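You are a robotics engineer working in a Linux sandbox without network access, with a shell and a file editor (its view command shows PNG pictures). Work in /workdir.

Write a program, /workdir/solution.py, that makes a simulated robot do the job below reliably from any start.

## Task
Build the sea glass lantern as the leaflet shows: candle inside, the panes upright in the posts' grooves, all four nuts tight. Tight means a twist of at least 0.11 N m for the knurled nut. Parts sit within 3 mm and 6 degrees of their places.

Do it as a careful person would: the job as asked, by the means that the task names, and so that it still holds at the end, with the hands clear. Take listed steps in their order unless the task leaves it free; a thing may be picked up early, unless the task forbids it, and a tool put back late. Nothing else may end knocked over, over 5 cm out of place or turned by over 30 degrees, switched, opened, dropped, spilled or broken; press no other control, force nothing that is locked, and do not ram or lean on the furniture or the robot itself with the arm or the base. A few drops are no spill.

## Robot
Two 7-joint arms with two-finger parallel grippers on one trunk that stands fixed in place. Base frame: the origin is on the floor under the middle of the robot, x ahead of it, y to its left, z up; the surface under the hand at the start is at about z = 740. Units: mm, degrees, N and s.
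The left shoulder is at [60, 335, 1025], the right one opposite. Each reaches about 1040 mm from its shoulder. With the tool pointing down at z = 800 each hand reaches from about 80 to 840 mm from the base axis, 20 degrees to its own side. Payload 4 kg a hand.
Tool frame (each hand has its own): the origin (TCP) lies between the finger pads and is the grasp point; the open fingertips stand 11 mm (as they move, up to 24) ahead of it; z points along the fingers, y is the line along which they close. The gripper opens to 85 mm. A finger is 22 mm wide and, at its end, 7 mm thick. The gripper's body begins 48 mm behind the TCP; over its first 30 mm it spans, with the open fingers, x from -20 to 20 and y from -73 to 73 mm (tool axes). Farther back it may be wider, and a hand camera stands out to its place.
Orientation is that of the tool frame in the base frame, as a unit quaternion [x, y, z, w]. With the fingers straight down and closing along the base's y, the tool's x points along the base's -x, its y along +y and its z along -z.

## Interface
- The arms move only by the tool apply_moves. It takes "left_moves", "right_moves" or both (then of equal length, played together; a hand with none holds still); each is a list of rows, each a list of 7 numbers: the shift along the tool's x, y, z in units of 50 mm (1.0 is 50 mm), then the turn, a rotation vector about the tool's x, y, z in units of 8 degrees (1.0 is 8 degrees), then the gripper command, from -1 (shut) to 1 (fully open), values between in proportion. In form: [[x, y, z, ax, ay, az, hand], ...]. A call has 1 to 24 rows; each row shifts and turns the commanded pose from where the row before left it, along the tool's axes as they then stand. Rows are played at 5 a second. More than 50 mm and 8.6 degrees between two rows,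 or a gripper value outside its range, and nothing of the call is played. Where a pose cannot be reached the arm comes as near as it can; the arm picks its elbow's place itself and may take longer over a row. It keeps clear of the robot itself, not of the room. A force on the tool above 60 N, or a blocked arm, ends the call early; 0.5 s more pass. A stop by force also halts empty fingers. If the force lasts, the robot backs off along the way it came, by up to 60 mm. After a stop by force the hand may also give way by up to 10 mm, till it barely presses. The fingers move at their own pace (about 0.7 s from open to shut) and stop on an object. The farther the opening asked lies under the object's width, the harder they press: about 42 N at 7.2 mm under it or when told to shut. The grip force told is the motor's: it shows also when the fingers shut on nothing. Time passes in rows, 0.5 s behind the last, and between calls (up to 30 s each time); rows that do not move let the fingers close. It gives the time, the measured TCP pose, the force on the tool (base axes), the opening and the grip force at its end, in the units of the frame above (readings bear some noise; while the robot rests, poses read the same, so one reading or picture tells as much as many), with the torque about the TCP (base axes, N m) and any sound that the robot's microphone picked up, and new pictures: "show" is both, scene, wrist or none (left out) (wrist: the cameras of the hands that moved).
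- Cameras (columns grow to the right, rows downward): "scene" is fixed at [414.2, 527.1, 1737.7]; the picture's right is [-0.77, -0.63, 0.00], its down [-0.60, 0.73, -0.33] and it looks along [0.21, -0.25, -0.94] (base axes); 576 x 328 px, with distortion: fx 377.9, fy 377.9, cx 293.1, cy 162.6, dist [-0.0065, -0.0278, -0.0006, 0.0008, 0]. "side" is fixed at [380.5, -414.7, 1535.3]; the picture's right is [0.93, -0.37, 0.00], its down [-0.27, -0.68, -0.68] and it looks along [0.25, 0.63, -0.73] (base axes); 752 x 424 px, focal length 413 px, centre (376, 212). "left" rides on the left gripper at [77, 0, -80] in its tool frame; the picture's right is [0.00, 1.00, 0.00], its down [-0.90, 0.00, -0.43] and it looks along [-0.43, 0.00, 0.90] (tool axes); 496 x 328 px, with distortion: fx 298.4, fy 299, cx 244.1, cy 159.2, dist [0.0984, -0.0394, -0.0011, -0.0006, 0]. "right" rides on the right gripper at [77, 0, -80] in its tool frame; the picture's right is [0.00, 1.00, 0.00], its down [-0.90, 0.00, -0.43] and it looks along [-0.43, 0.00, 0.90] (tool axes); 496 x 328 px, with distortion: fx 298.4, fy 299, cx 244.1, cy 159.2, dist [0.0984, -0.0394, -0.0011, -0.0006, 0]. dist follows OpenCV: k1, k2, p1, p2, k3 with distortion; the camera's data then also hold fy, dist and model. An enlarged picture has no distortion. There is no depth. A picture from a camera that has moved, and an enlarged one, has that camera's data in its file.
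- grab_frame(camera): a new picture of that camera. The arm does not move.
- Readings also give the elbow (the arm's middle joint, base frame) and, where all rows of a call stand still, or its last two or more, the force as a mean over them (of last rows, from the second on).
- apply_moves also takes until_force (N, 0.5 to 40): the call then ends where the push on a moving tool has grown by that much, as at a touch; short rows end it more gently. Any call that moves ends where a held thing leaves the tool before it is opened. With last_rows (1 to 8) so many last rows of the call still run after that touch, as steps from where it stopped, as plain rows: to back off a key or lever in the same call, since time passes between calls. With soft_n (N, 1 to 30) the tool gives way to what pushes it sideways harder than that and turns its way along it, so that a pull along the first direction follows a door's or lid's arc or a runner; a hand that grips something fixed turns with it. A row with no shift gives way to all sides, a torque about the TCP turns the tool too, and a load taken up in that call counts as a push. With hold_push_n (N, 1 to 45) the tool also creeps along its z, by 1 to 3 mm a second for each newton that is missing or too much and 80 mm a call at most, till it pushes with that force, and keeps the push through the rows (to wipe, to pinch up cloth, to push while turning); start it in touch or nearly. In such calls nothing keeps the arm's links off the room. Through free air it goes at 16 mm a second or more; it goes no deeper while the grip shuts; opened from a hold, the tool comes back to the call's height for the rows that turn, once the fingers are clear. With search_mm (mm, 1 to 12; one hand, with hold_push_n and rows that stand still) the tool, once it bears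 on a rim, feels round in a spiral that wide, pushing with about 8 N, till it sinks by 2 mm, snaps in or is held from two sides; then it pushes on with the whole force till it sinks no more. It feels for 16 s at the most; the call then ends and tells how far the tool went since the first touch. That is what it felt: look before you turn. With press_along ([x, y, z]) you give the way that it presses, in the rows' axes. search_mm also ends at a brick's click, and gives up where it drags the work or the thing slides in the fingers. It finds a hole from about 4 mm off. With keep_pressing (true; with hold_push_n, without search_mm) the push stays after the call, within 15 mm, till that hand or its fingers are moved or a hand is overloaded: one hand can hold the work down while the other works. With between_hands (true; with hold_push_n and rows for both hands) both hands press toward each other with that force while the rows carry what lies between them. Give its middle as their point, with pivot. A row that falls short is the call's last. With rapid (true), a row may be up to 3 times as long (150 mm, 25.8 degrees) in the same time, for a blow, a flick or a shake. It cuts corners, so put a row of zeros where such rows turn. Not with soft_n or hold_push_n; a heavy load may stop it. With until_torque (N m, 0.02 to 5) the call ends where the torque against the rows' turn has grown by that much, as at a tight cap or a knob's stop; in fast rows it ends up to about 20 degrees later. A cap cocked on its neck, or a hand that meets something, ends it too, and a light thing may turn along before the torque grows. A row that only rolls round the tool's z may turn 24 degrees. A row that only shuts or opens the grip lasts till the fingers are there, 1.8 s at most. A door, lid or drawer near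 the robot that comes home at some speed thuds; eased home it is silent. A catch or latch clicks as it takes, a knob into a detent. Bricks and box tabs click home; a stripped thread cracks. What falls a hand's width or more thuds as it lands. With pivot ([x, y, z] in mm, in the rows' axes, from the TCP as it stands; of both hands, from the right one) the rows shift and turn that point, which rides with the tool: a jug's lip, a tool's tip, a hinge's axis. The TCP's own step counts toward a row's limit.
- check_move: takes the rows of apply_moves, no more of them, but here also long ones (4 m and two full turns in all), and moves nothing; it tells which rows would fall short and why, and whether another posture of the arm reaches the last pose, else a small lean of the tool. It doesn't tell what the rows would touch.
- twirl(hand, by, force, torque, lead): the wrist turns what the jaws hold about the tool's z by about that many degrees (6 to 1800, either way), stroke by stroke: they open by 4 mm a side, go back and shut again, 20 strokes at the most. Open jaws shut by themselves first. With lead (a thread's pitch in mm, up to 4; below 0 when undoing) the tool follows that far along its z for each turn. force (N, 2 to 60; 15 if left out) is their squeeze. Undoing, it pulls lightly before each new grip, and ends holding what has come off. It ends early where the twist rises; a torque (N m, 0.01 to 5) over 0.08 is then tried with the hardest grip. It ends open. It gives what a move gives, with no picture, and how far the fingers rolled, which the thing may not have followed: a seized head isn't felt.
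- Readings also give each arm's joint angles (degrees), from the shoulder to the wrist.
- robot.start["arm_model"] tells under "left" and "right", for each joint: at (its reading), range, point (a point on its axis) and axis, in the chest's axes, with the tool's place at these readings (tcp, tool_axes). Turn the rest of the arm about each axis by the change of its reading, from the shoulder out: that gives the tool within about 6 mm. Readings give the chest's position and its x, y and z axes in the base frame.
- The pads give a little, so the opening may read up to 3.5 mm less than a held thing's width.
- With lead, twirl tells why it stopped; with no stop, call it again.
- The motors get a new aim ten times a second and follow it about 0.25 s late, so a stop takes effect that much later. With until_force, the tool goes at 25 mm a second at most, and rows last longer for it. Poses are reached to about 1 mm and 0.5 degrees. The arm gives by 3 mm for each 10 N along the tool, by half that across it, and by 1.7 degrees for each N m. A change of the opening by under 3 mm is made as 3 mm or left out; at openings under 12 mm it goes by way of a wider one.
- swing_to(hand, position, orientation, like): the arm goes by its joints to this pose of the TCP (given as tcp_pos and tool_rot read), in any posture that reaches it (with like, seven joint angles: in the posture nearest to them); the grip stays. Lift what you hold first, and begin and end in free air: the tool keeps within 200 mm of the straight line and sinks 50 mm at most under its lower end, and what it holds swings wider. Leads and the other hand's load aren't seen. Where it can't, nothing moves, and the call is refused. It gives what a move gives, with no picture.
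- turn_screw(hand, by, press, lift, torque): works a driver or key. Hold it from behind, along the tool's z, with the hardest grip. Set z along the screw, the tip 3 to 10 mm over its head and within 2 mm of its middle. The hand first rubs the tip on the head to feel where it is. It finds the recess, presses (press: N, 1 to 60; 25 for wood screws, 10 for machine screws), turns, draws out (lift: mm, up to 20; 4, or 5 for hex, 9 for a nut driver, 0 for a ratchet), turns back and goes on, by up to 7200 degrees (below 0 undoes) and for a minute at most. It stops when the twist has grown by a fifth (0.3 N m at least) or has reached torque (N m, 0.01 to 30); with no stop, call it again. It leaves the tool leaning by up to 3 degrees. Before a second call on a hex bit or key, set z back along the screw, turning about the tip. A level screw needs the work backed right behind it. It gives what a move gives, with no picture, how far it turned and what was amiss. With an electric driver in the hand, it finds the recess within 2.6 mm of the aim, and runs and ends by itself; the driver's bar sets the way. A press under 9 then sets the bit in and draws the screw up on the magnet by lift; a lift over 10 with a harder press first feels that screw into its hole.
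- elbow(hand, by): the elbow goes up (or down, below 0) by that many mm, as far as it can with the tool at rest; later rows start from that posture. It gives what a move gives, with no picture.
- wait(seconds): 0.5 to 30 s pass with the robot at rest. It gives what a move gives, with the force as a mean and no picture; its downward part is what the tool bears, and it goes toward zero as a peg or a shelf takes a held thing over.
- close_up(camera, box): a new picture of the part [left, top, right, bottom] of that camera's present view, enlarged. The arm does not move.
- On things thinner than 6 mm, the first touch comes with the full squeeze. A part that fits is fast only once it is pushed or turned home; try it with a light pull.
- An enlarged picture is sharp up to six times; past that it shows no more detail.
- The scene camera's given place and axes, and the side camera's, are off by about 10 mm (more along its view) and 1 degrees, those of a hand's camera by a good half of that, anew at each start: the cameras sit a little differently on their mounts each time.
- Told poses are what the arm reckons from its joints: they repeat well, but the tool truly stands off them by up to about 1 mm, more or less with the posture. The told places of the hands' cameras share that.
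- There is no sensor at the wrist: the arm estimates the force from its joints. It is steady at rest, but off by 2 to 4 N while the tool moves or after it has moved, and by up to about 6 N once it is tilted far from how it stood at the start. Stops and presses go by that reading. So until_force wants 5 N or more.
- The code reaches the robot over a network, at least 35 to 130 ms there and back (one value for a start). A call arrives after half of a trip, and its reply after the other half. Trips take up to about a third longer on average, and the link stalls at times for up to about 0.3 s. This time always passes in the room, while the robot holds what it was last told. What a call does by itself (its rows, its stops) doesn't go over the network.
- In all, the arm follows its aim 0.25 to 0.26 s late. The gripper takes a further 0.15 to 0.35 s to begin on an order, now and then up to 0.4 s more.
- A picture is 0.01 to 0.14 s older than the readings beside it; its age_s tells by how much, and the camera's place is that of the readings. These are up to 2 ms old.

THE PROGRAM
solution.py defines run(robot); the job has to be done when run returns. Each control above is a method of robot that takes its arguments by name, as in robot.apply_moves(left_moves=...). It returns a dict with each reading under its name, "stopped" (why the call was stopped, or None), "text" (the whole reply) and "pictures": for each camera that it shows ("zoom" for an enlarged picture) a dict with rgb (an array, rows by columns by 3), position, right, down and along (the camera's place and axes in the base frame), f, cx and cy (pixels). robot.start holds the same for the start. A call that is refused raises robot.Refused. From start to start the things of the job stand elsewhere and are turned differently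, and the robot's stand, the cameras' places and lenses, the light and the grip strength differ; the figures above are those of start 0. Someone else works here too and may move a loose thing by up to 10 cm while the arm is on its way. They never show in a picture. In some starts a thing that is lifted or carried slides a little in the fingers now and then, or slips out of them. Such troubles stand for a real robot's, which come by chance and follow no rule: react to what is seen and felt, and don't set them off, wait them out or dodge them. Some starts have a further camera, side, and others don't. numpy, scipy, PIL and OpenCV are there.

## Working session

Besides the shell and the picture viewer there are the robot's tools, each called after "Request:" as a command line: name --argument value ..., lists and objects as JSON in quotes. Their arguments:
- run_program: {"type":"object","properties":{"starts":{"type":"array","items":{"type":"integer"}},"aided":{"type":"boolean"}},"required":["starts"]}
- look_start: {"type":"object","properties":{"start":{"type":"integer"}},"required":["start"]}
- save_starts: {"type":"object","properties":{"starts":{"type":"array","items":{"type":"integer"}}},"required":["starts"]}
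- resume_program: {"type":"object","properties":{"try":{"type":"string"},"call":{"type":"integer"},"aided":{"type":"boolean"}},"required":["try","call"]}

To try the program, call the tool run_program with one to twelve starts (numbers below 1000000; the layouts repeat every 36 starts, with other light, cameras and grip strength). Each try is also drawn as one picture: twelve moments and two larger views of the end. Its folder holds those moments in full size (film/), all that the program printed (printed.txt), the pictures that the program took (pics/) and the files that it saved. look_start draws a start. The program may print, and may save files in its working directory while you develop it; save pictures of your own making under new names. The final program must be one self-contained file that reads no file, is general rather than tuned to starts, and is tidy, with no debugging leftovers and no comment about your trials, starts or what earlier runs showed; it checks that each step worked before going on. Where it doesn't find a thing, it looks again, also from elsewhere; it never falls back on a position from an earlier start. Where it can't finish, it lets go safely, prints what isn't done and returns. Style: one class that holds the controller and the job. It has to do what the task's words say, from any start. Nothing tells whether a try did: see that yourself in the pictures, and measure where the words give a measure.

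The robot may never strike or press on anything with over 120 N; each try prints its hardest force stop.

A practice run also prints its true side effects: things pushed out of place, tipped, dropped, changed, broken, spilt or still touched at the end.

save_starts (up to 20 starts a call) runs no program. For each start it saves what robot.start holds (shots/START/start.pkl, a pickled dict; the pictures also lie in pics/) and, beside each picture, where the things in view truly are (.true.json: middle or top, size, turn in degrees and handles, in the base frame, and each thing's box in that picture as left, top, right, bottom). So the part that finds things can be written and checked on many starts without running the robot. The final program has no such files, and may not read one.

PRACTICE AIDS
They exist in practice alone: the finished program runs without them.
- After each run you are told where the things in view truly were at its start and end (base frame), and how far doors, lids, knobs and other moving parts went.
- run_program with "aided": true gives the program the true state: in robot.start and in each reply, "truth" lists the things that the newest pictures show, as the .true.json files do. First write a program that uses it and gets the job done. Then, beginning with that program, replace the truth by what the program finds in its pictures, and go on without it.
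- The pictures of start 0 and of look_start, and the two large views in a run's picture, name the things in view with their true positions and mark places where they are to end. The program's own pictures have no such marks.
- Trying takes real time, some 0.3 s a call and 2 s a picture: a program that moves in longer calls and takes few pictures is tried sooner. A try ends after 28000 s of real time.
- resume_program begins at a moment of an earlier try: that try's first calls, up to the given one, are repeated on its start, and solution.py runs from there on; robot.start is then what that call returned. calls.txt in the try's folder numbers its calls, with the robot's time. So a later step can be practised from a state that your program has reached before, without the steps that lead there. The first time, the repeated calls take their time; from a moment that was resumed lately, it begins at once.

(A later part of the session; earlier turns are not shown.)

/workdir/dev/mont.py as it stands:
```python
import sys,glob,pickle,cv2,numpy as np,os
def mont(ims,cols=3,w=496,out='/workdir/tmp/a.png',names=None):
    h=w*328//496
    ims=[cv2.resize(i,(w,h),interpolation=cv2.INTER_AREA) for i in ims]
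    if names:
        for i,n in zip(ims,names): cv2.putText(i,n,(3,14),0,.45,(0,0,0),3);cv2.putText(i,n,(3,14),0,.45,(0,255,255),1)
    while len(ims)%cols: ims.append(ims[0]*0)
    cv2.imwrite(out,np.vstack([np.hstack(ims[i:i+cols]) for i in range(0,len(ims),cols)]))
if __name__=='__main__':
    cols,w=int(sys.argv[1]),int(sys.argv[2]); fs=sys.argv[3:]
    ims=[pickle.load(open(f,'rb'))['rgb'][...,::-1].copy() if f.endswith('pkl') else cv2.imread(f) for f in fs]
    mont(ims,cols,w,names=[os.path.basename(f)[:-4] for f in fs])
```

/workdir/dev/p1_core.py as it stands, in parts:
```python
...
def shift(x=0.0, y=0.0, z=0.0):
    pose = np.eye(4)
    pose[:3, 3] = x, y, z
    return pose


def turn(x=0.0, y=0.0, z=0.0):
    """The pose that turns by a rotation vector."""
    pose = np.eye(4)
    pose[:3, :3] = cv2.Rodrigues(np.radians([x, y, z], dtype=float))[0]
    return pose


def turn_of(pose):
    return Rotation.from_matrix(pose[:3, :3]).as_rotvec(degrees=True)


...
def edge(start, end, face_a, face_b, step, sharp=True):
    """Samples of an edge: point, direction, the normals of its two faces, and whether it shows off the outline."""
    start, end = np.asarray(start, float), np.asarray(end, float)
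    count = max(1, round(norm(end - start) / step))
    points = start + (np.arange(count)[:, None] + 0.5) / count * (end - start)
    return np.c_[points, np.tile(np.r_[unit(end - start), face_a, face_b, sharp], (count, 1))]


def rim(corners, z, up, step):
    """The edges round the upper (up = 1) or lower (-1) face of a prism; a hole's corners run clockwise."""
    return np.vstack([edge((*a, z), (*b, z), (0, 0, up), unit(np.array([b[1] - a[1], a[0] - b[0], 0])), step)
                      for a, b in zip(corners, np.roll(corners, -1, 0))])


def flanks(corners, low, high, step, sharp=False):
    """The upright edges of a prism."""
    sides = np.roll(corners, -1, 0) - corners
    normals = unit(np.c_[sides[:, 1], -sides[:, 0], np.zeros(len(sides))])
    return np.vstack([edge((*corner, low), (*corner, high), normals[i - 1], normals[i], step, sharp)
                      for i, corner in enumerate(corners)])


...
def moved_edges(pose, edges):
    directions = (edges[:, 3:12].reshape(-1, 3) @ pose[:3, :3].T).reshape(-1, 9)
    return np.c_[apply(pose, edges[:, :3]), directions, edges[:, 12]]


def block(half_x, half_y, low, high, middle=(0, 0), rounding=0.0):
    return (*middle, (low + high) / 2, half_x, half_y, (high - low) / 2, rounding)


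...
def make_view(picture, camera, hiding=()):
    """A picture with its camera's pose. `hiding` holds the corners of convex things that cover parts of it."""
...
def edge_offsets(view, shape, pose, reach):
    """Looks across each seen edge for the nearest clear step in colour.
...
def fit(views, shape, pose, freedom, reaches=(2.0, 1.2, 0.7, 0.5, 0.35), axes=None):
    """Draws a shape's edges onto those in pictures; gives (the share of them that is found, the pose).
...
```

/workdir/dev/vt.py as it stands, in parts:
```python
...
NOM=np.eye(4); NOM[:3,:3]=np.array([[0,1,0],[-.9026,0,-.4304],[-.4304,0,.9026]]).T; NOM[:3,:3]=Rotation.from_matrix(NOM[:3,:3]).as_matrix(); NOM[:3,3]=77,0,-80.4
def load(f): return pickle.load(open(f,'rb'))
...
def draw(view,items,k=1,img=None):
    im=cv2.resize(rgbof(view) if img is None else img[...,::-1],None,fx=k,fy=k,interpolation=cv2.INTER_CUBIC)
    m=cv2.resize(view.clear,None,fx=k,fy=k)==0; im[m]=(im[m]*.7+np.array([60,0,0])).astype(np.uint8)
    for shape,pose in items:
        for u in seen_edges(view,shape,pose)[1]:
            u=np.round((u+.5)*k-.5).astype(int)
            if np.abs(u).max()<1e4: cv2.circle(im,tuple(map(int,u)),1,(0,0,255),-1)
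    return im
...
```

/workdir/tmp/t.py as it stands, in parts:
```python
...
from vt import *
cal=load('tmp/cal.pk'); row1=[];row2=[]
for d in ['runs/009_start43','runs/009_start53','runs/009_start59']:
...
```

View /workdir/tmp/m0.png

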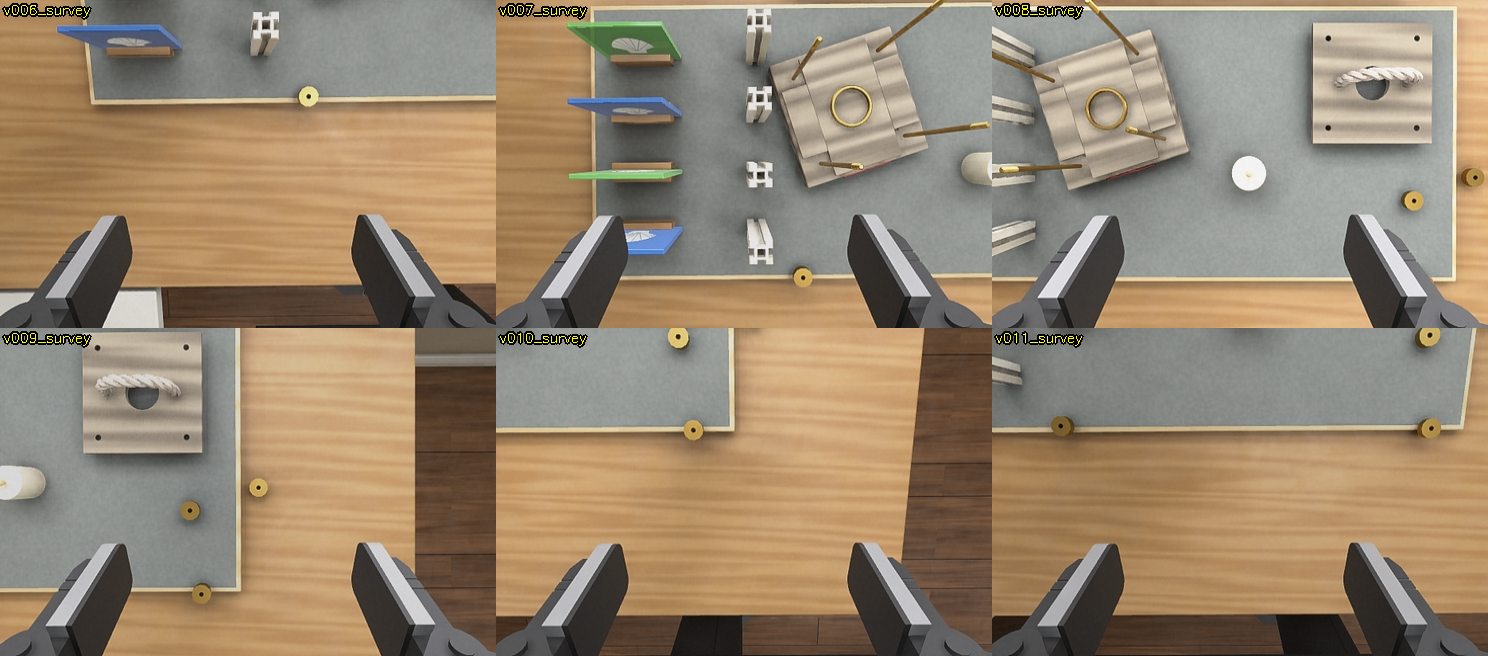

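View /workdir/tmp/a.png

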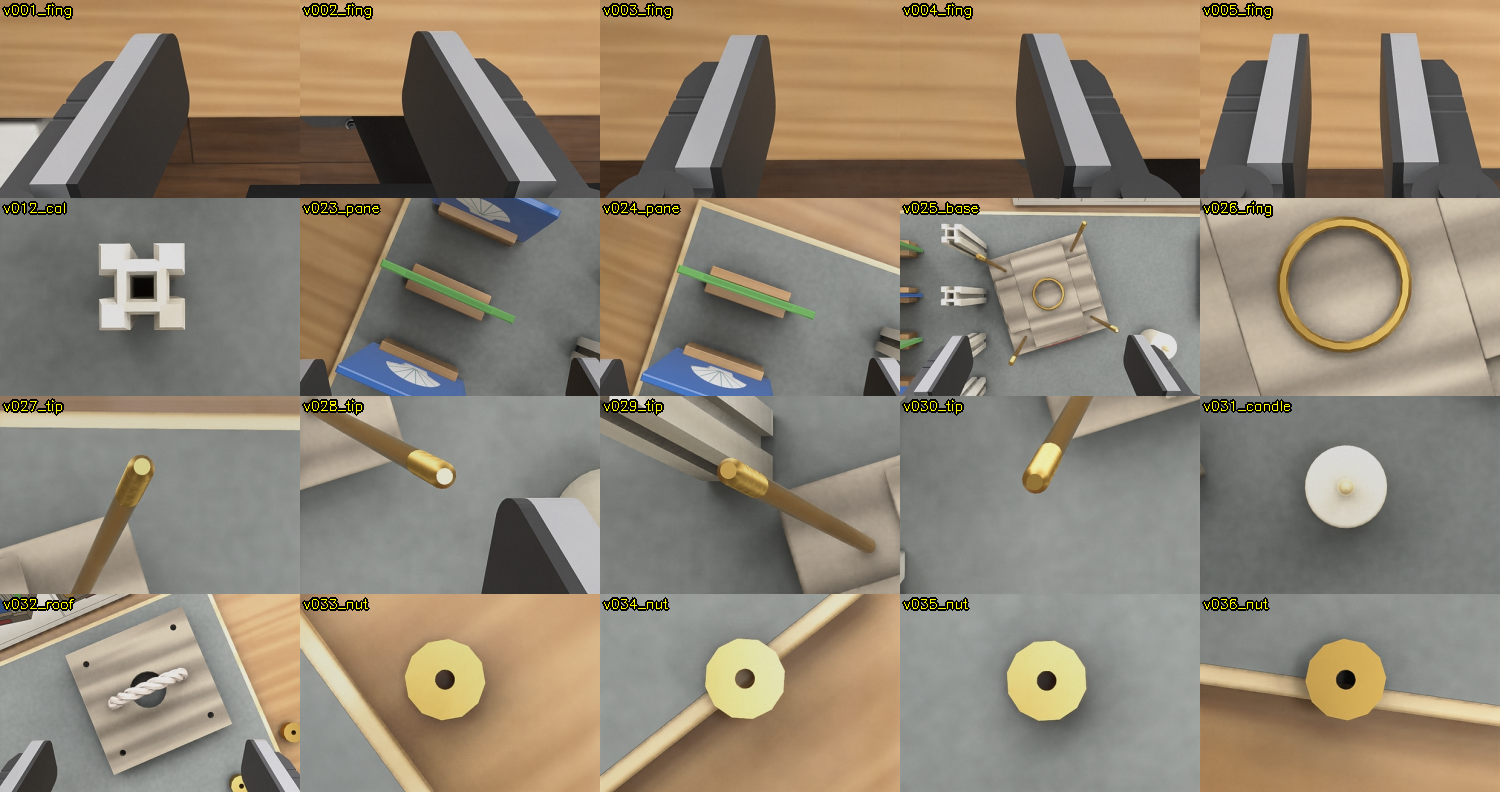

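```bash
cd /workdir && ls runs/005_start0/*.pkl runs/006_start0/*.pkl runs/007_start0/*.pkl | xargs -n1 basename | tr '\n' ' '; python3 dev/mont.py 5 300 runs/006_start0/*.pkl runs/007_start0/*.pkl
```

```text
v001_fing85.pkl v002_fingz85.pkl v003_fing40.pkl v004_fingz40.pkl v005_fing20.pkl v006_fingz20.pkl v007_fing0.pkl v008_fingz0.pkl v009_post.pkl v010_posttop.pkl v011_posttop.pkl v012_post.pkl v013_postfoot.pkl v014_pane.pkl v015_pane.pkl v016_pane.pkl v017_panefoot.pkl v018_base.pkl v019_base.pkl v020_ring.pkl v021_rod.pkl v022_rod.pkl v023_rodfoot.pkl v024_roof.pkl v025_hole.pkl v026_roof.pkl v027_nut.pkl v028_nut.pkl v029_nut.pkl v030_s.pkl v031_s.pkl v001_candle.pkl v002_candle2.pkl v003_post.pkl v004_postz.pkl v005_post.pkl v006_postz.pkl v007_post.pkl v008_postz.pkl v009_post.pkl v010_postz.pkl v011_posts.pkl v012_pane.pkl v013_pane.pkl v014_pane.pkl v015_pane.pkl v016_panes.pkl v017_roof.pkl v018_roof.pkl v019_roof.pkl v020_roofon.pkl v001_roof.pkl v002_roof.pkl v003_roofon.pkl v004_nut.pkl v005_nutz.pkl v006_nutrod.pkl v007_nutrod.pkl v008_after.pkl v009_nut.pkl v010_nutz.pkl v011_nutrod.pkl v012_nutrod.pkl v013_nutrod.pkl v014_after.pkl v015_nut.pkl v016_nutz.pkl v017_nutrod.pkl v018_nutrod.pkl v019_after.pkl 
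```

View /workdir/tmp/a.png

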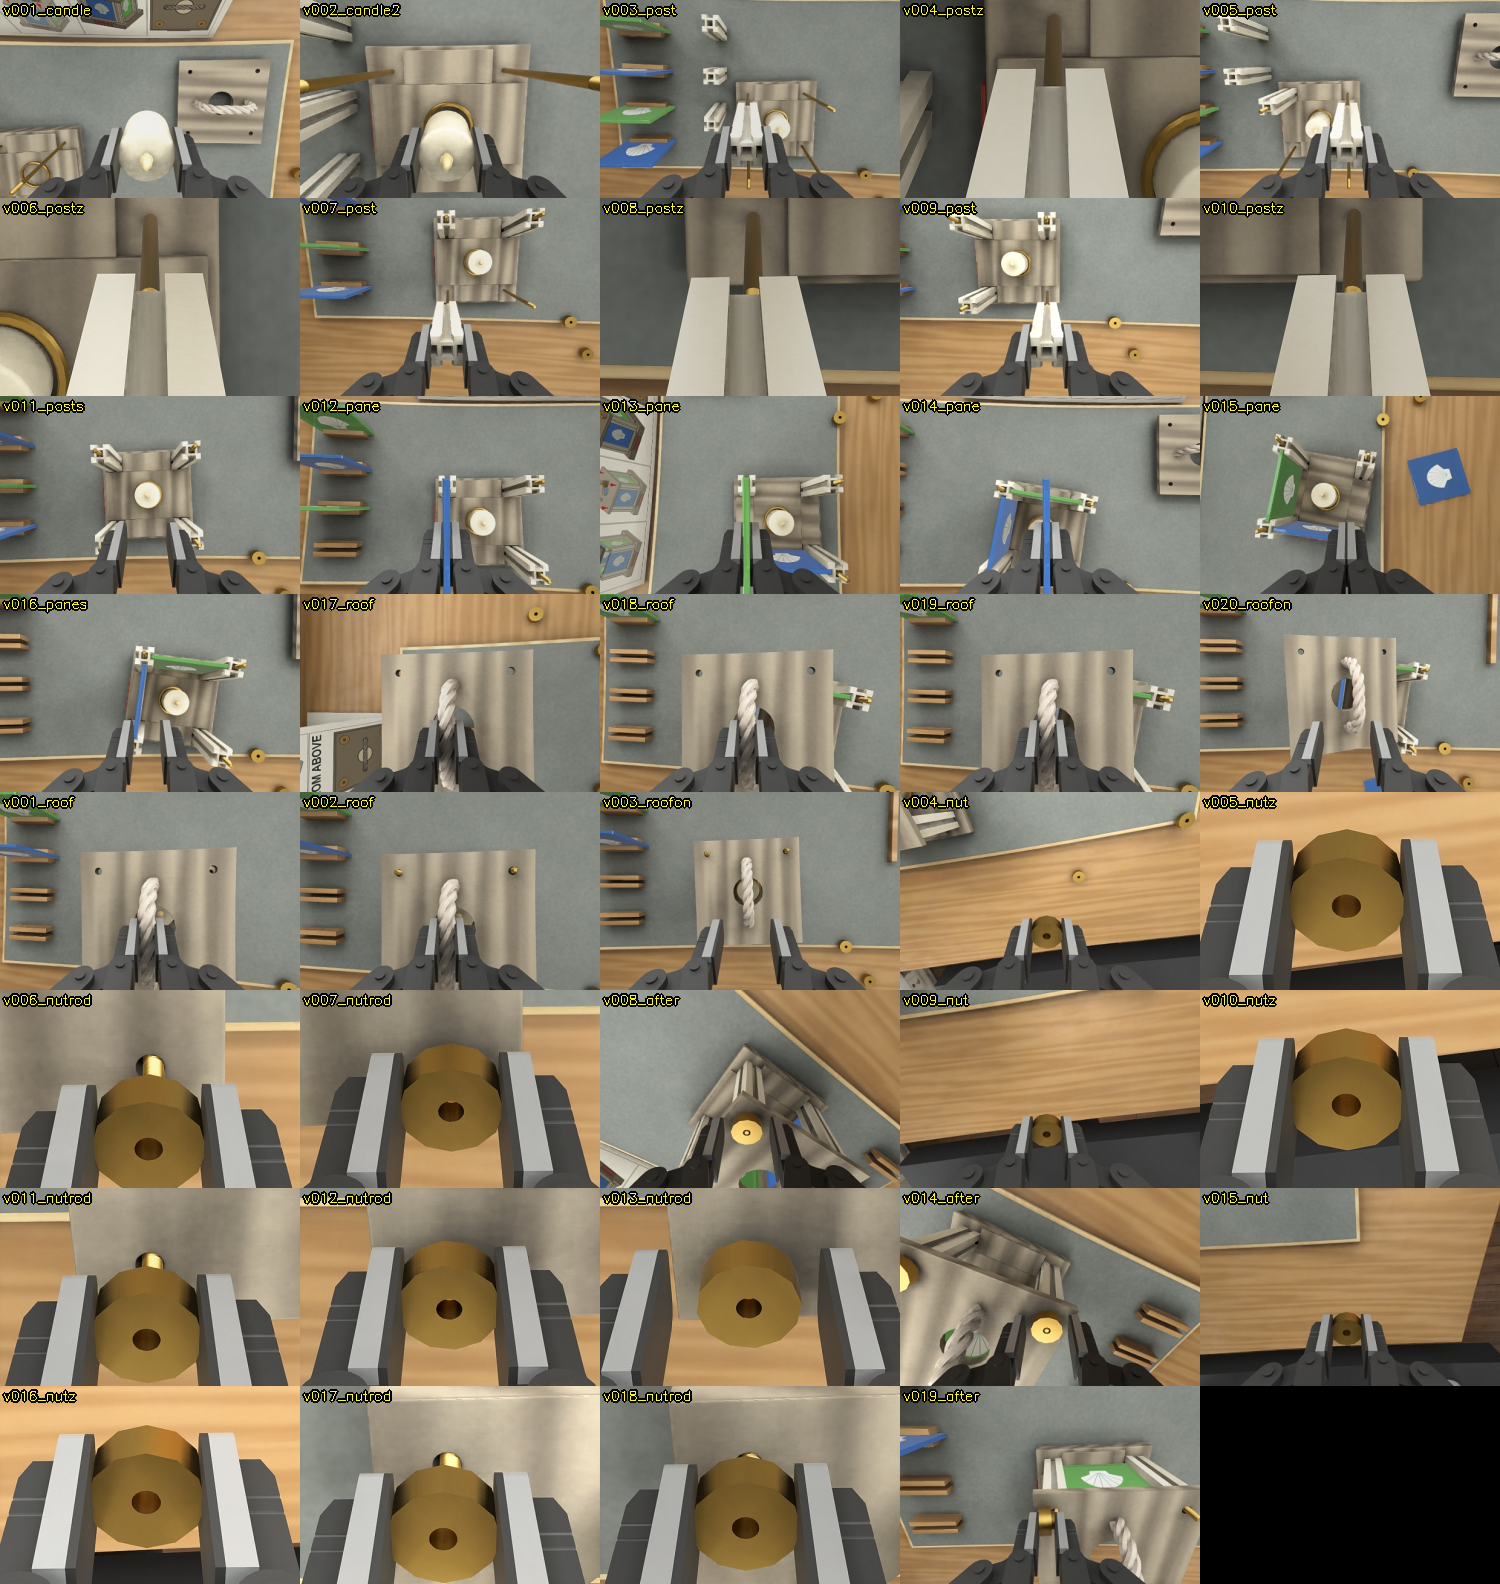

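View /workdir/start0/pics/000_side.png

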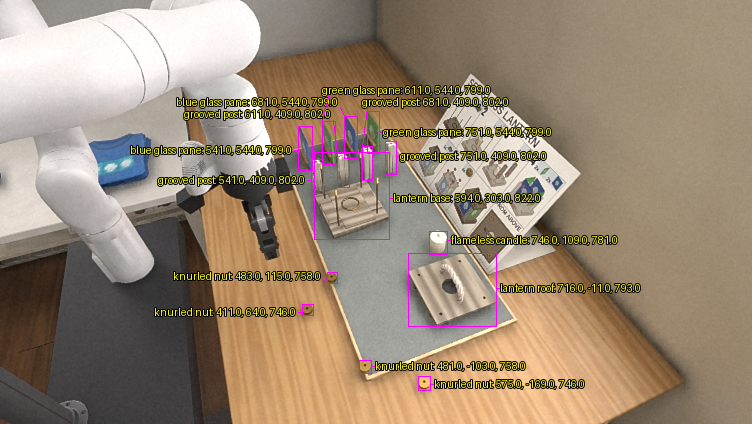

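```bash
cd /workdir && ls runs/002_start1 runs/004_start7 runs/002_start1/pics runs/004_start7/pics | head -80; python3 - <<'E'
import json,glob
for s in range(36):
    T={}
    for f in glob.glob(f'shots/{s}/pics/*.true.json')+glob.glob(f'shots/{s}/*.true.json'):
        j=json.load(open(f))
        for t in (j if isinstance(j,list) else j['things']): T[(t['name'],tuple(t['centre']))]=t
    T=list(T.values())
    g=lambda n:[t for t in T if n in t['name']]
    ps=g('post'); 
    print(s,'post0',min(t['centre'][:2] for t in ps),'base',[(t['centre'][:2],t.get('yaw')) for t in g('base')],'cand',[t['centre'] for t in g('candle')],'nuts',[[int(v) for v in t['centre']] for t in g('nut')])
E
```

```text
runs/002_start1:
pics

runs/002_start1/pics:
000_left.json
000_left.png
000_right.json
000_right.png
000_scene.json
000_scene.png
000_side.json
000_side.png

runs/004_start7:
calls.txt
film
film.png
pics
printed.txt
solution.py

runs/004_start7/pics:
000_left.json
000_left.png
000_right.json
000_right.png
000_scene.json
000_scene.png
000_side.json
000_side.png
001_zoom.json
001_zoom.png
002_zoom.json
002_zoom.png
003_zoom.json
003_zoom.png
004_zoom.json
004_zoom.png
005_zoom.json
005_zoom.png
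006_zoom.json
006_zoom.png
007_zoom.json
007_zoom.png
008_zoom.json
008_zoom.png
0 post0 [541.0, 409.0] base [([594.0, 303.0], -178.0)] cand [[746.0, 109.0, 781.0]] nuts [[575, -169, 746], [481, -103, 758], [483, 115, 758], [411, 64, 746]]
1 post0 [541.0, 409.0] base [([679.0, 278.0], -97.0)] cand [[684.0, 115.0, 781.0]] nuts [[420, 271, 746], [507, 29, 758], [525, 341, 758], [548, -27, 758]]
2 post0 [591.0, 359.0] base [([712.0, 232.0], 16.0)] cand [[742.0, 64.0, 781.0]] nuts [[531, -39, 758], [632, -145, 758], [470, 126, 746], [547, 90, 758]]
3 post0 [591.0, 359.0] base [([656.0, 225.0], 103.0)] cand [[788.0, 259.0, 781.0]] nuts [[478, 282, 746], [541, -2, 758], [533, -199, 746], [500, 75, 746]]
4 post0 [591.0, 359.0] base [([721.0, 238.0], -88.0)] cand [[671.0, 68.0, 781.0]] nuts [[607, 327, 758], [480, 270, 746], [565, -91, 758], [384, -16, 746]]
5 post0 [591.0, 459.0] base [([664.0, 329.0], 88.0)] cand [[651.0, 181.0, 781.0]] nuts [[481, 132, 746], [551, 11, 758], [470, 39, 746], [533, -95, 746]]
6 post0 [541.0, 459.0] base [([645.0, 294.0], -90.0)] cand [[745.0, 340.0, 781.0]] nuts [[449, 102, 746], [507, 275, 758], [356, 26, 746], [446, -23, 746]]
7 post0 [591.0, 459.0] base [([734.0, 349.0], -72.0)] cand [[662.0, 185.0, 781.0]] nuts [[533, 403, 758], [655, -98, 746], [528, -28, 758], [628, -15, 758]]
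8 post0 [541.0, 409.0] base [([589.0, 263.0], 6.0)] cand [[689.0, 106.0, 781.0]] nuts [[390, -58, 746], [489, 22, 758], [389, 94, 746], [590, -77, 758]]
9 post0 [591.0, 359.0] base [([749.0, 256.0], 171.0)] cand [[800.0, 119.0, 781.0]] nuts [[561, 184, 758], [551, -139, 758], [486, 257, 746], [491, 156, 746]]
10 post0 [591.0, 359.0] base [([707.0, 208.0], -70.0)] cand [[796.0, 59.0, 781.0]] nuts [[476, 315, 746], [569, 172, 758], [536, -67, 758], [606, -150, 758]]
11 post0 [541.0, 409.0] base [([649.0, 278.0], 51.0)] cand [[746.0, 109.0, 781.0]] nuts [[488, 263, 758], [480, -116, 758], [574, -21, 758], [483, 182, 758]]
12 post0 [591.0, 359.0] base [([721.0, 181.0], 153.0)] cand [[795.0, 320.0, 781.0]] nuts [[538, -82, 758], [436, -3, 746], [460, 124, 746], [576, 175, 758]]
13 post0 [591.0, 409.0] base [([631.0, 281.0], 16.0)] cand [[650.0, 121.0, 781.0]] nuts [[534, -109, 758], [412, 78, 746], [450, 252, 746], [532, 138, 758]]
14 post0 [541.0, 359.0] base [([671.0, 198.0], 7.0)] cand [[634.0, 60.0, 781.0]] nuts [[496, -80, 758], [481, 27, 758], [538, 150, 758], [502, -155, 758]]
15 post0 [541.0, 409.0] base [([647.0, 274.0], -143.0)] cand [[611.0, 112.0, 781.0]] nuts [[485, 236, 758], [417, -28, 746], [558, -113, 758], [413, 103, 746]]
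16 post0 [541.0, 409.0] base [([612.0, 284.0], -54.0)] cand [[652.0, 128.0, 781.0]] nuts [[400, 222, 746], [482, 11, 758], [491, 101, 758], [567, -112, 758]]
17 post0 [541.0, 409.0] base [([692.0, 250.0], -84.0)] cand [[672.0, 113.0, 781.0]] nuts [[559, 384, 758], [531, 19, 758], [522, -38, 758], [425, 81, 746]]
18 post0 [541.0, 359.0] base [([652.0, 234.0], 94.0)] cand [[617.0, 69.0, 781.0]] nuts [[499, 300, 758], [485, -43, 758], [508, 235, 758], [562, -71, 758]]
19 post0 [591.0, 459.0] base [([725.0, 336.0], 74.0)] cand [[653.0, 161.0, 781.0]] nuts [[566, 303, 758], [475, 268, 746], [477, -98, 746], [550, 118, 758]]
20 post0 [541.0, 459.0] base [([656.0, 262.0], -147.0)] cand [[598.0, 428.0, 781.0]] nuts [[498, 280, 758], [502, 227, 758], [483, 128, 758], [520, 46, 758]]
21 post0 [541.0, 409.0] base [([645.0, 244.0], -90.0)] cand [[749.0, 287.0, 781.0]] nuts [[502, 302, 758], [481, 195, 758], [432, -24, 746], [353, -35, 746]]
22 post0 [541.0, 409.0] base [([592.0, 249.0], -170.0)] cand [[645.0, 118.0, 781.0]] nuts [[447, 220, 746], [591, -155, 746], [496, -147, 746], [400, 77, 746]]
23 post0 [541.0, 359.0] base [([645.0, 194.0], -90.0)] cand [[646.0, 84.0, 781.0]] nuts [[505, 199, 758], [479, 103, 758], [529, 90, 758], [399, 57, 746]]
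24 post0 [541.0, 409.0] base [([608.0, 236.0], 101.0)] cand [[592.0, 17.0, 781.0]] nuts [[441, 60, 746], [479, 326, 758], [448, 259, 746], [532, 16, 758]]
25 post0 [541.0, 359.0] base [([671.0, 217.0], 105.0)] cand [[635.0, 85.0, 781.0]] nuts [[405, -82, 746], [412, 173, 746], [579, -115, 758], [541, 1, 758]]
26 post0 [591.0, 359.0] base [([653.0, 169.0], 102.0)] cand [[641.0, 24.0, 781.0]] nuts [[446, 166, 746], [541, 325, 758], [536, -185, 749], [565, -79, 758]]
27 post0 [541.0, 409.0] base [([680.0, 252.0], -78.0)] cand [[609.0, 121.0, 781.0]] nuts [[540, -10, 758], [538, 255, 758], [537, 298, 758], [514, -97, 758]]
28 post0 [541.0, 409.0] base [([679.0, 187.0], -75.0)] cand [[750.0, 369.0, 781.0]] nuts [[395, 65, 746], [524, 287, 758], [550, 116, 758], [533, 44, 758]]
29 post0 [541.0, 409.0] base [([632.0, 291.0], -96.0)] cand [[599.0, -36.0, 781.0]] nuts [[491, 166, 758], [480, 283, 758], [574, 59, 758], [599, -170, 746]]
30 post0 [541.0, 409.0] base [([606.0, 297.0], 87.0)] cand [[749.0, 226.0, 781.0]] nuts [[488, -119, 758], [563, -115, 758], [375, 187, 746], [479, -54, 758]]
31 post0 [541.0, 459.0] base [([659.0, 320.0], -9.0)] cand [[715.0, 195.0, 781.0]] nuts [[497, 423, 758], [496, 194, 758], [480, -14, 758], [395, -89, 746]]
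32 post0 [541.0, 459.0] base [([645.0, 294.0], -90.0)] cand [[749.0, 190.0, 781.0]] nuts [[549, -46, 758], [484, -13, 758], [521, 194, 758], [517, 244, 758]]
33 post0 [541.0, 409.0] base [([654.0, 248.0], -95.0)] cand [[746.0, 109.0, 781.0]] nuts [[414, 190, 746], [437, 335, 746], [501, 324, 758], [480, -80, 758]]
34 post0 [591.0, 359.0] base [([635.0, 217.0], -23.0)] cand [[799.0, 123.0, 781.0]] nuts [[592, -114, 758], [470, 40, 746], [485, -99, 746], [530, -9, 758]]
35 post0 [591.0, 359.0] base [([647.0, 243.0], -90.0)] cand [[786.0, 265.0, 781.0]] nuts [[646, -241, 746], [513, 19, 751], [560, -25, 758], [571, -121, 758]]
```

```bash
cd /workdir && python3 dev/mont.py 3 496 runs/004_start7/pics/00[1-8]_zoom.png
```

```text
(no output)
```

View /workdir/tmp/a.png

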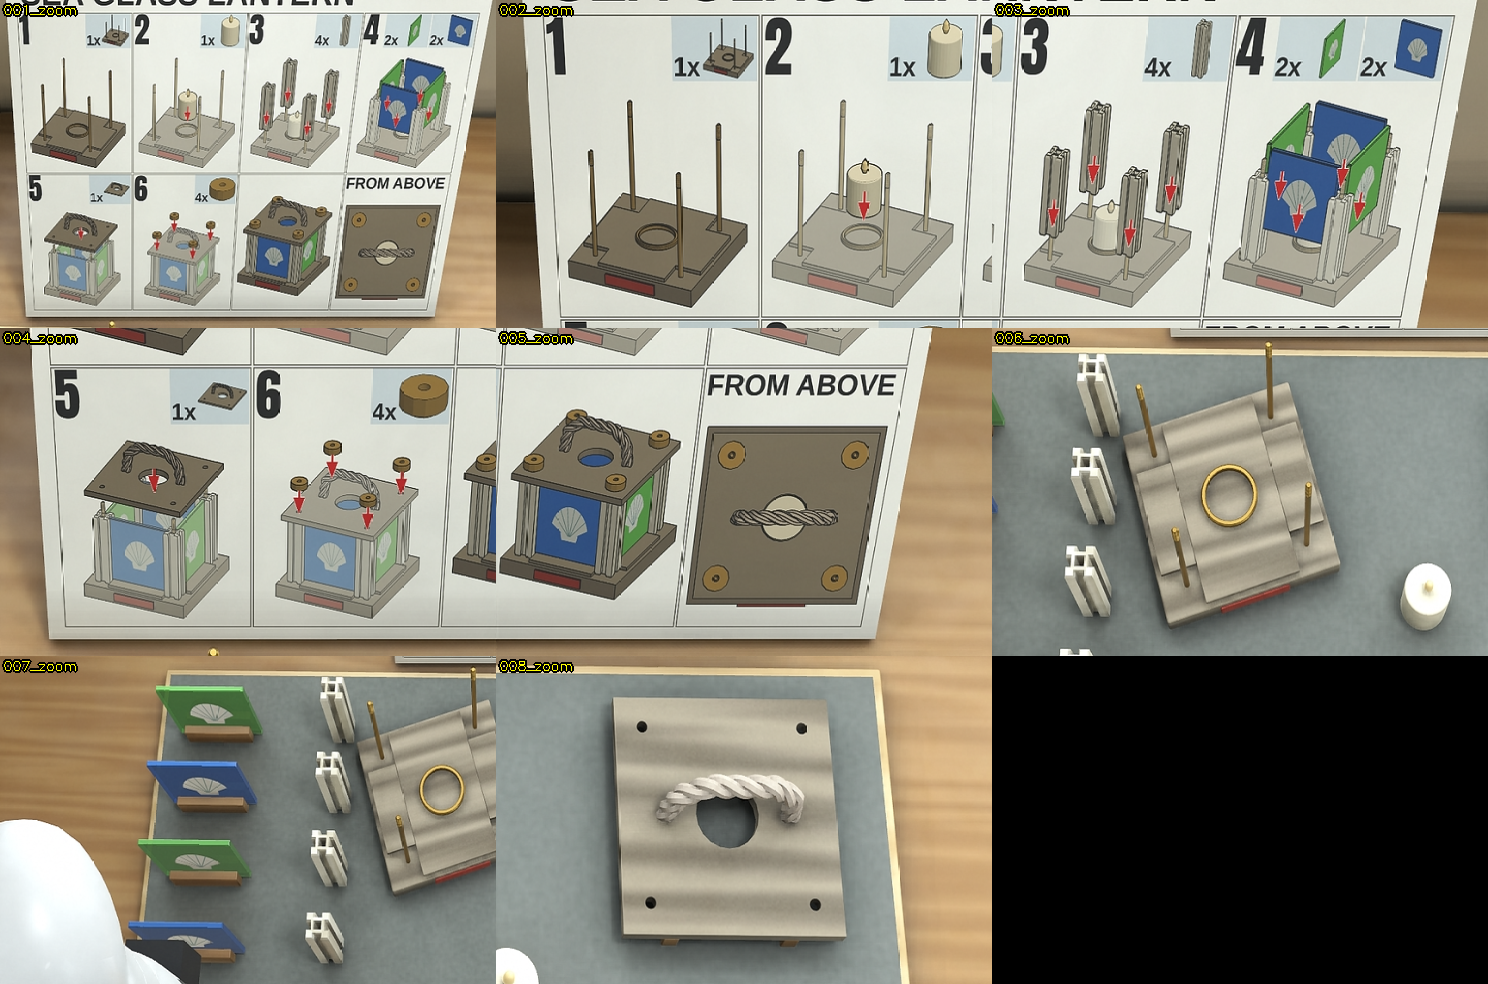

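```bash
cd /workdir && cat > dev/fing.py <<'E'
from vt import *
from scipy.optimize import least_squares
cal=load('tmp/cal.pk')
def fingers(g,w=85):
    y0,y1,y2,z0,tip,r,xn,xf,toe=g
    a=np.radians(np.linspace(0,90,7))
    out=np.vstack([[(xn,z0)],np.c_[xn-r+r*np.cos(a),tip-r+r*np.sin(a)],np.c_[xf+r-r*np.sin(a),tip-r+r*np.cos(a)],[(xf,z0)]])
    es=[]
    for s in (1,-1):
        e=np.vstack([rim(out,s*y0,-s,.5),rim(out,s*y1,s,.5),rim(out,s*y2,s,.5),flanks(out,s*y0,s*y2,.5),edge((xn,z0,s*y1),(xn,z0,s*y2),(1,0,0),(0,-1,0),.25)])
        e=e[(e[:,1]>z0+.01)|(np.abs(e[:,5])>.5)&(e[:,0]>0)]
        es.append(moved_edges(shift(y=-s*w/2)@turn(x=90+s*toe),e))
    return Record(edges=np.vstack(es),solids=[block(1,1,-500,-499)])
if __name__=='__main__':
  g=np.array([-.1,1.65,6.65,-27,10.5,4.5,11,-11,0.])
  ims=[]
  for d,x in cal.items():
    pics=[load(f) for f in sorted(glob.glob(d+'/v*fing.pkl'))][:2]
    M=NOM@shift(*x[:3])@turn(*x[3:6])
    vs=[make_view(p,M) for p in pics]; F=fingers(g)
    s,Q=fit(vs,F,np.eye(4),[3,3,3,0,0,0]); s2,Q2=fit(vs,F,Q,[3,3,3,1,1,1],(.5,.3,.2,.15,.1,.1))
    print(d[-2:],[p['width'] for p in pics],'%.2f'%s,Q[:3,3],'%.2f'%s2,Q2[:3,3],turn_of(Q2))
    ims+=[draw(v,[(F,Q2)],2) for v in vs]
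  mont(ims[:4],2,900)
E
python3 dev/fing.py
```

```text
43 [85.1, 85.1] 1.00 [-0.12  0.02  0.89] 0.59 [-0.16  0.03  0.86] [0.   0.13 0.02]
45 [85.3, 85.3] 1.00 [ 0.21  0.   -1.12] 0.65 [ 0.17 -0.01 -1.13] [-0.03  0.02 -0.04]
53 [85.3, 85.3] 0.97 [ 0.17 -0.11 -0.4 ] 0.59 [ 0.11 -0.11 -0.24] [-0.08 -0.48 -0.01]
56 [85.1, 85.1] 1.00 [ 0.27  0.07 -0.3 ] 0.73 [ 0.25  0.14 -0.32] [ 0.18 -0.18  0.08]
58 [85.1, 85.1] 1.00 [ 0.57 -0.19 -1.72] 0.62 [ 0.51 -0.24 -1.73] [-0.15 -0.01 -0.17]
59 [85.2, 85.2] 0.97 [0.04 0.22 0.03] 0.60 [-0.    0.23  0.03] [0.06 0.04 0.04]
62 [85.3, 85.3] 0.99 [-0.13 -0.15  0.36] 0.71 [-0.17 -0.14  0.37] [ 0.07  0.12 -0.04]
71 [85.1, 85.1] 0.95 [0.11 0.11 0.52] 0.67 [0.07 0.11 0.52] [-0.05 -0.01  0.03]
```

View /workdir/tmp/a.png

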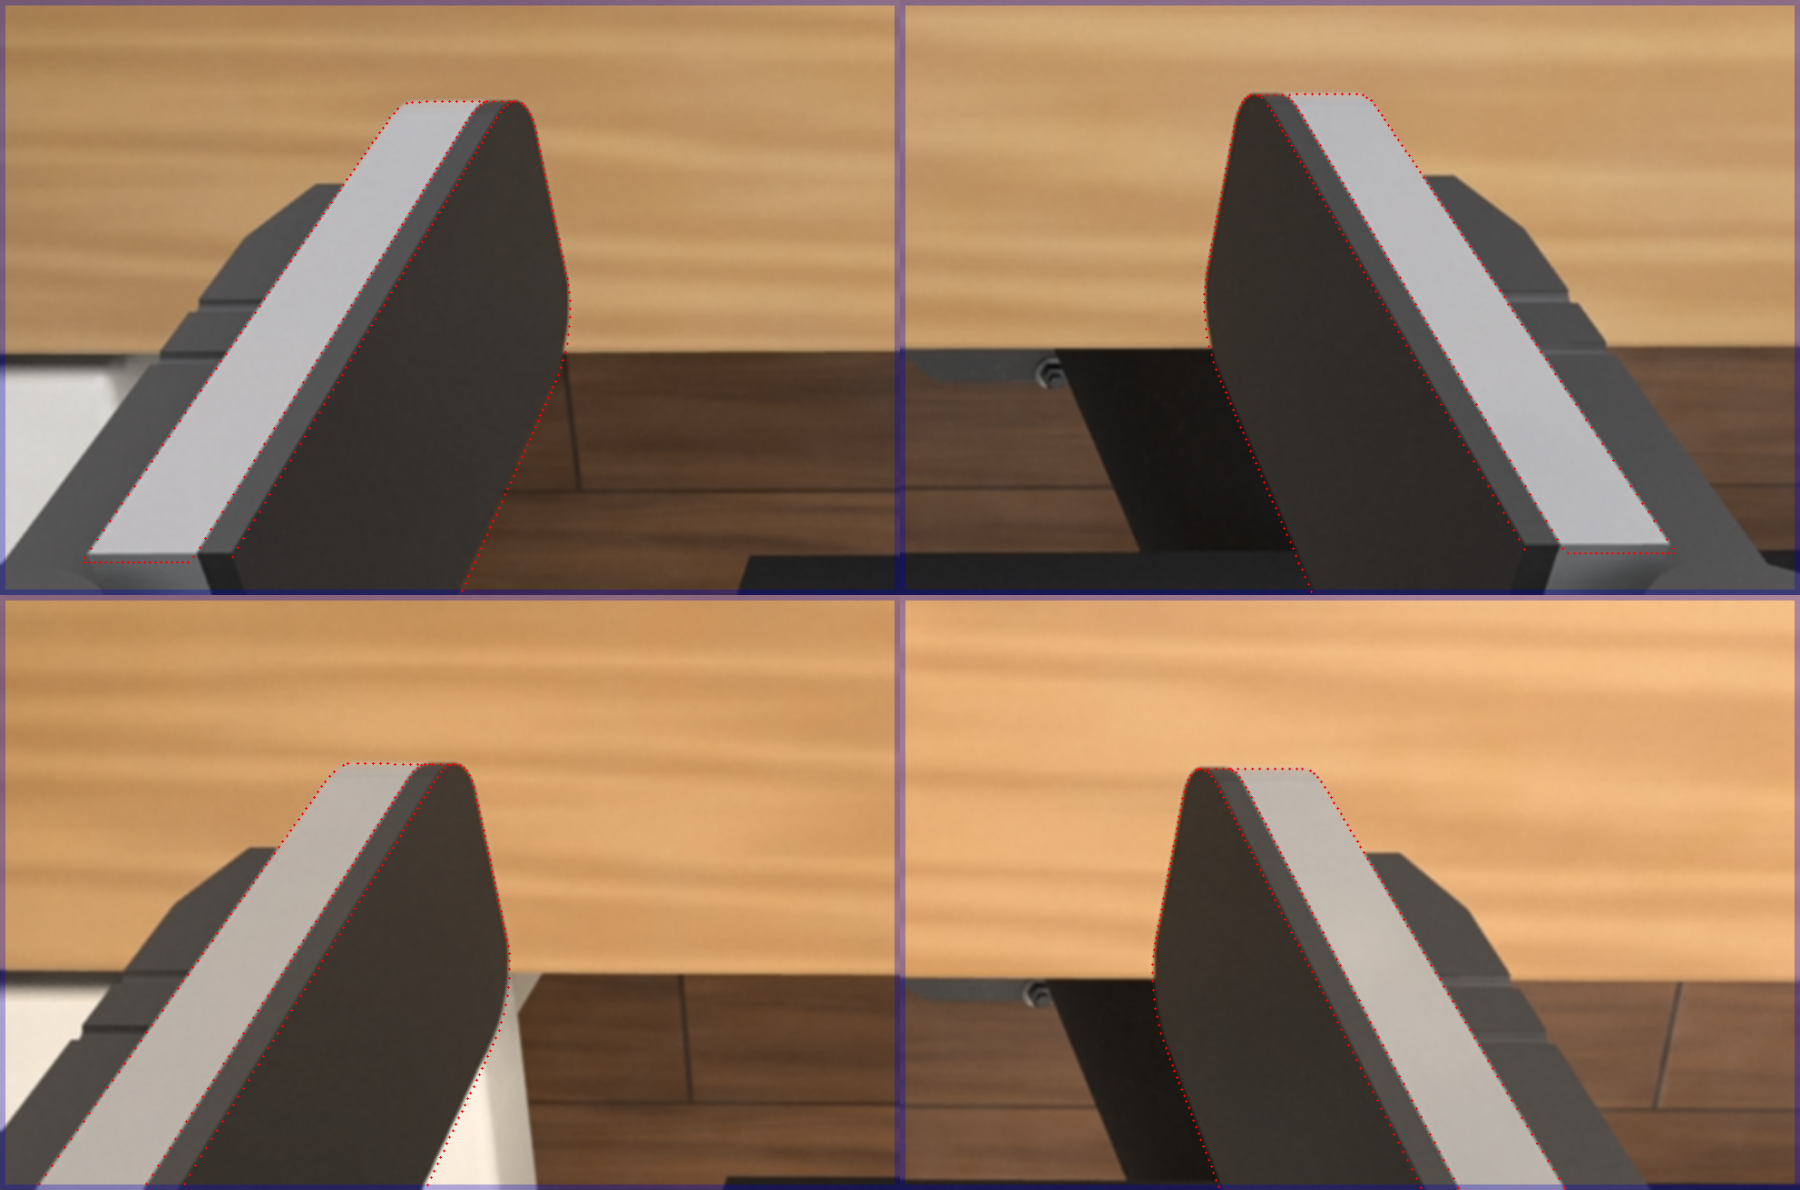

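```bash
cd /workdir && cat > dev/fing2.py <<'E'
from fing import *
from scipy.optimize import minimize
data=[]
for d,x in cal.items():
    pics=[load(f) for f in sorted(glob.glob(d+'/v*fing.pkl'))]
    M=NOM@shift(*x[:3])@turn(*x[3:6]); vs=[make_view(p,M) for p in pics]
    g=np.array([-.1,1.65,6.65,-26.6,10.5,4.5,11,-11,0.])
    s,Q=fit(vs[:2],fingers(g),np.eye(4),[3,3,3,0,0,0]); data.append([vs,Q,[p['width'] for p in pics]])
def cost(g,upd=False):
    F=fingers(g);c=[]
    for dd in data:
        vs,Q,_=dd
        s,Q=fit(vs[:2],F,Q,[3,3,3,1,1,1] if upd else [3,3,3,0,0,0],(.3,.2))
        r=np.vstack([edge_offsets(v,F,Q,.3) for v in vs[:2]]); c.append(np.average(np.minimum(r[:,6]**2,.15**2),weights=r[:,7]))
        if upd: print(Q[:3,3],turn_of(Q),'%.3f'%c[-1]**.5)
    return np.mean(c)**.5
best=cost(g)
for st in (.1,.05,.025):
  for rep in range(2):
    for i,k in zip((0,1,2,3,4,5,7,8),(1,1,1,1,1,3,1,1)):
        for sg in (1,-1):
            while True:
                h=g.copy();h[i]+=sg*st*k;c=cost(h)
                if c<best: best,g=c,h
                else: break
  print(np.round(g,3).tolist(),best)
cost(g,True)
for dd in data:
    vs,Q,w=dd
    out=[]
    for v,ww in ((vs[2:4],45),(vs[4:],14)):
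        r=[]
        for dw in np.arange(-1,1.1,.25):
            F=fingers(g,ww+dw);s,Q2=fit(v,F,Q@shift(z=np.sqrt(57.5**2-(ww/2-5.5)**2)-44),[0.01,1,3,0,0,0],(1,.5,.3,.2,.1,.07)); r.append((s,dw,(Q2-Q)[:3,3]))
        out.append(max(r,key=lambda t:t[0]))
    print(w[2],w[4],[(round(a,2),float(b),c) for a,b,c in out])
E
time python3 dev/fing2.py
```

```text
[0.1, 1.65, 6.75, -26.9, 10.5, 4.8, 11.0, -10.9, 0.0] 0.03214051309145738
[0.1, 1.7, 6.75, -26.9, 10.5, 4.8, 11.0, -10.9, 0.05] 0.0283223529049009
[0.125, 1.7, 6.75, -26.95, 10.5, 4.875, 11.0, -10.925, 0.05] 0.0270653996613468
[-0.27  0.02  1.36] [0.01 0.07 0.02] 0.017
[ 0.05 -0.02 -0.63] [-0.01 -0.07 -0.02] 0.015
[-0.   -0.1   0.11] [-0.06  0.01  0.01] 0.017
[0.13 0.07 0.14] [ 0.01 -0.03 -0.05] 0.021
[ 0.4  -0.25 -1.22] [-0.16 -0.08 -0.2 ] 0.017
[-0.11  0.23  0.52] [ 0.05 -0.01  0.02] 0.016
[-0.29 -0.14  0.79] [ 0.04  0.04 -0.06] 0.021
[-0.08  0.1   1.06] [ 0.03 -0.08  0.08] 0.019
45.2 14.5 [(0.99, 0.0, array([-0.  ,  0.01, 11.23])), (0.97, 0.0, array([ 0.  ,  0.  , 13.76]))]
45.2 14.5 [(0.95, 0.0, array([-0.  , -0.02, 11.22])), (0.95, 0.0, array([-0.  , -0.04, 13.73]))]
45.2 14.3 [(0.97, 0.0, array([-0.  ,  0.02, 11.23])), (0.96, 0.0, array([-0.  ,  0.  , 13.79]))]
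45.1 14.4 [(0.96, 0.0, array([-0.  ,  0.01, 11.19])), (0.89, 0.0, array([-0.  , -0.02, 13.73]))]
45.3 14.5 [(0.72, 0.0, array([-0.  , -0.06, 11.23])), (0.72, 0.0, array([-0.  , -0.08, 13.77]))]
45.2 14.4 [(0.98, 0.0, array([-0.  ,  0.01, 11.22])), (0.95, 0.0, array([ 0.  ,  0.01, 13.76]))]
45.4 14.4 [(0.97, 0.0, array([-0.  , -0.01, 11.21])), (0.94, 0.0, array([-0.  , -0.02, 13.7 ]))]
45.1 14.4 [(0.93, 0.0, array([-0.  , -0.02, 11.24])), (0.86, 0.0, array([ 0.  , -0.02, 13.79]))]
real	0m16.090s
user	0m16.114s
sys	0m0.117s
```

```bash
cd /workdir && python3 dev/mont.py 6 260 $(for i in $(seq 0 35); do ls shots/$i/pics/*scene.png | head -1; done)
```

```text
(no output)
```

View /workdir/tmp/a.png

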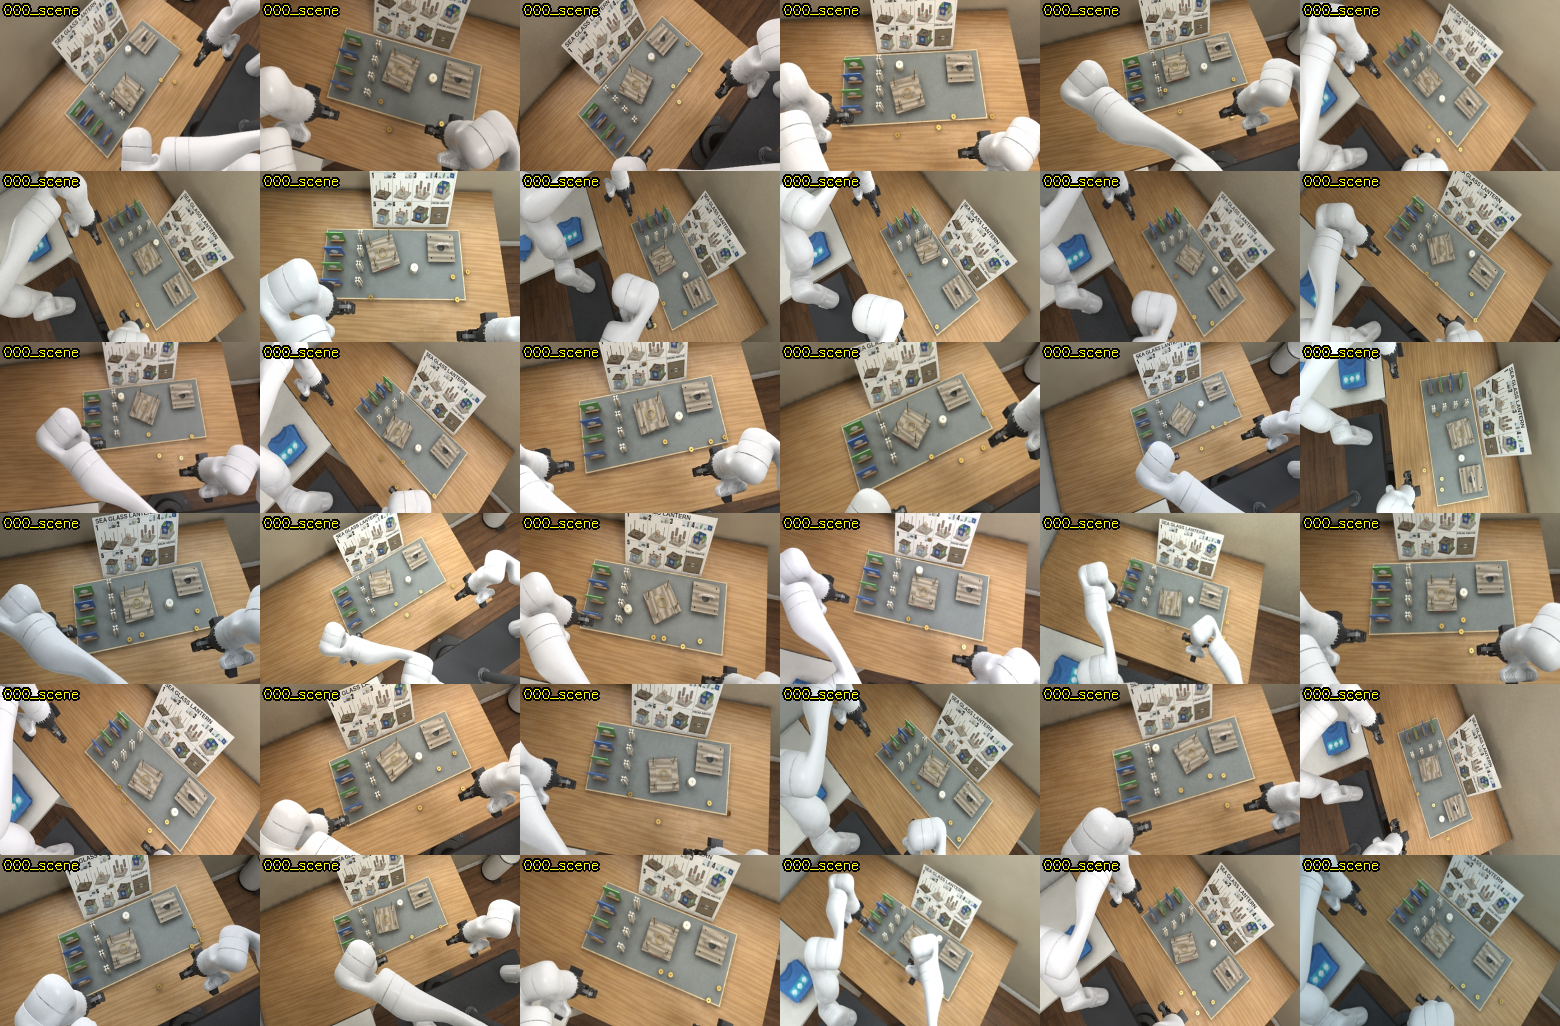

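```bash
cd /workdir && python3 dev/mont.py 4 400 runs/005_start0/v00[29]*.pkl runs/005_start0/v0[123]*.pkl
```

```text
(no output)
```

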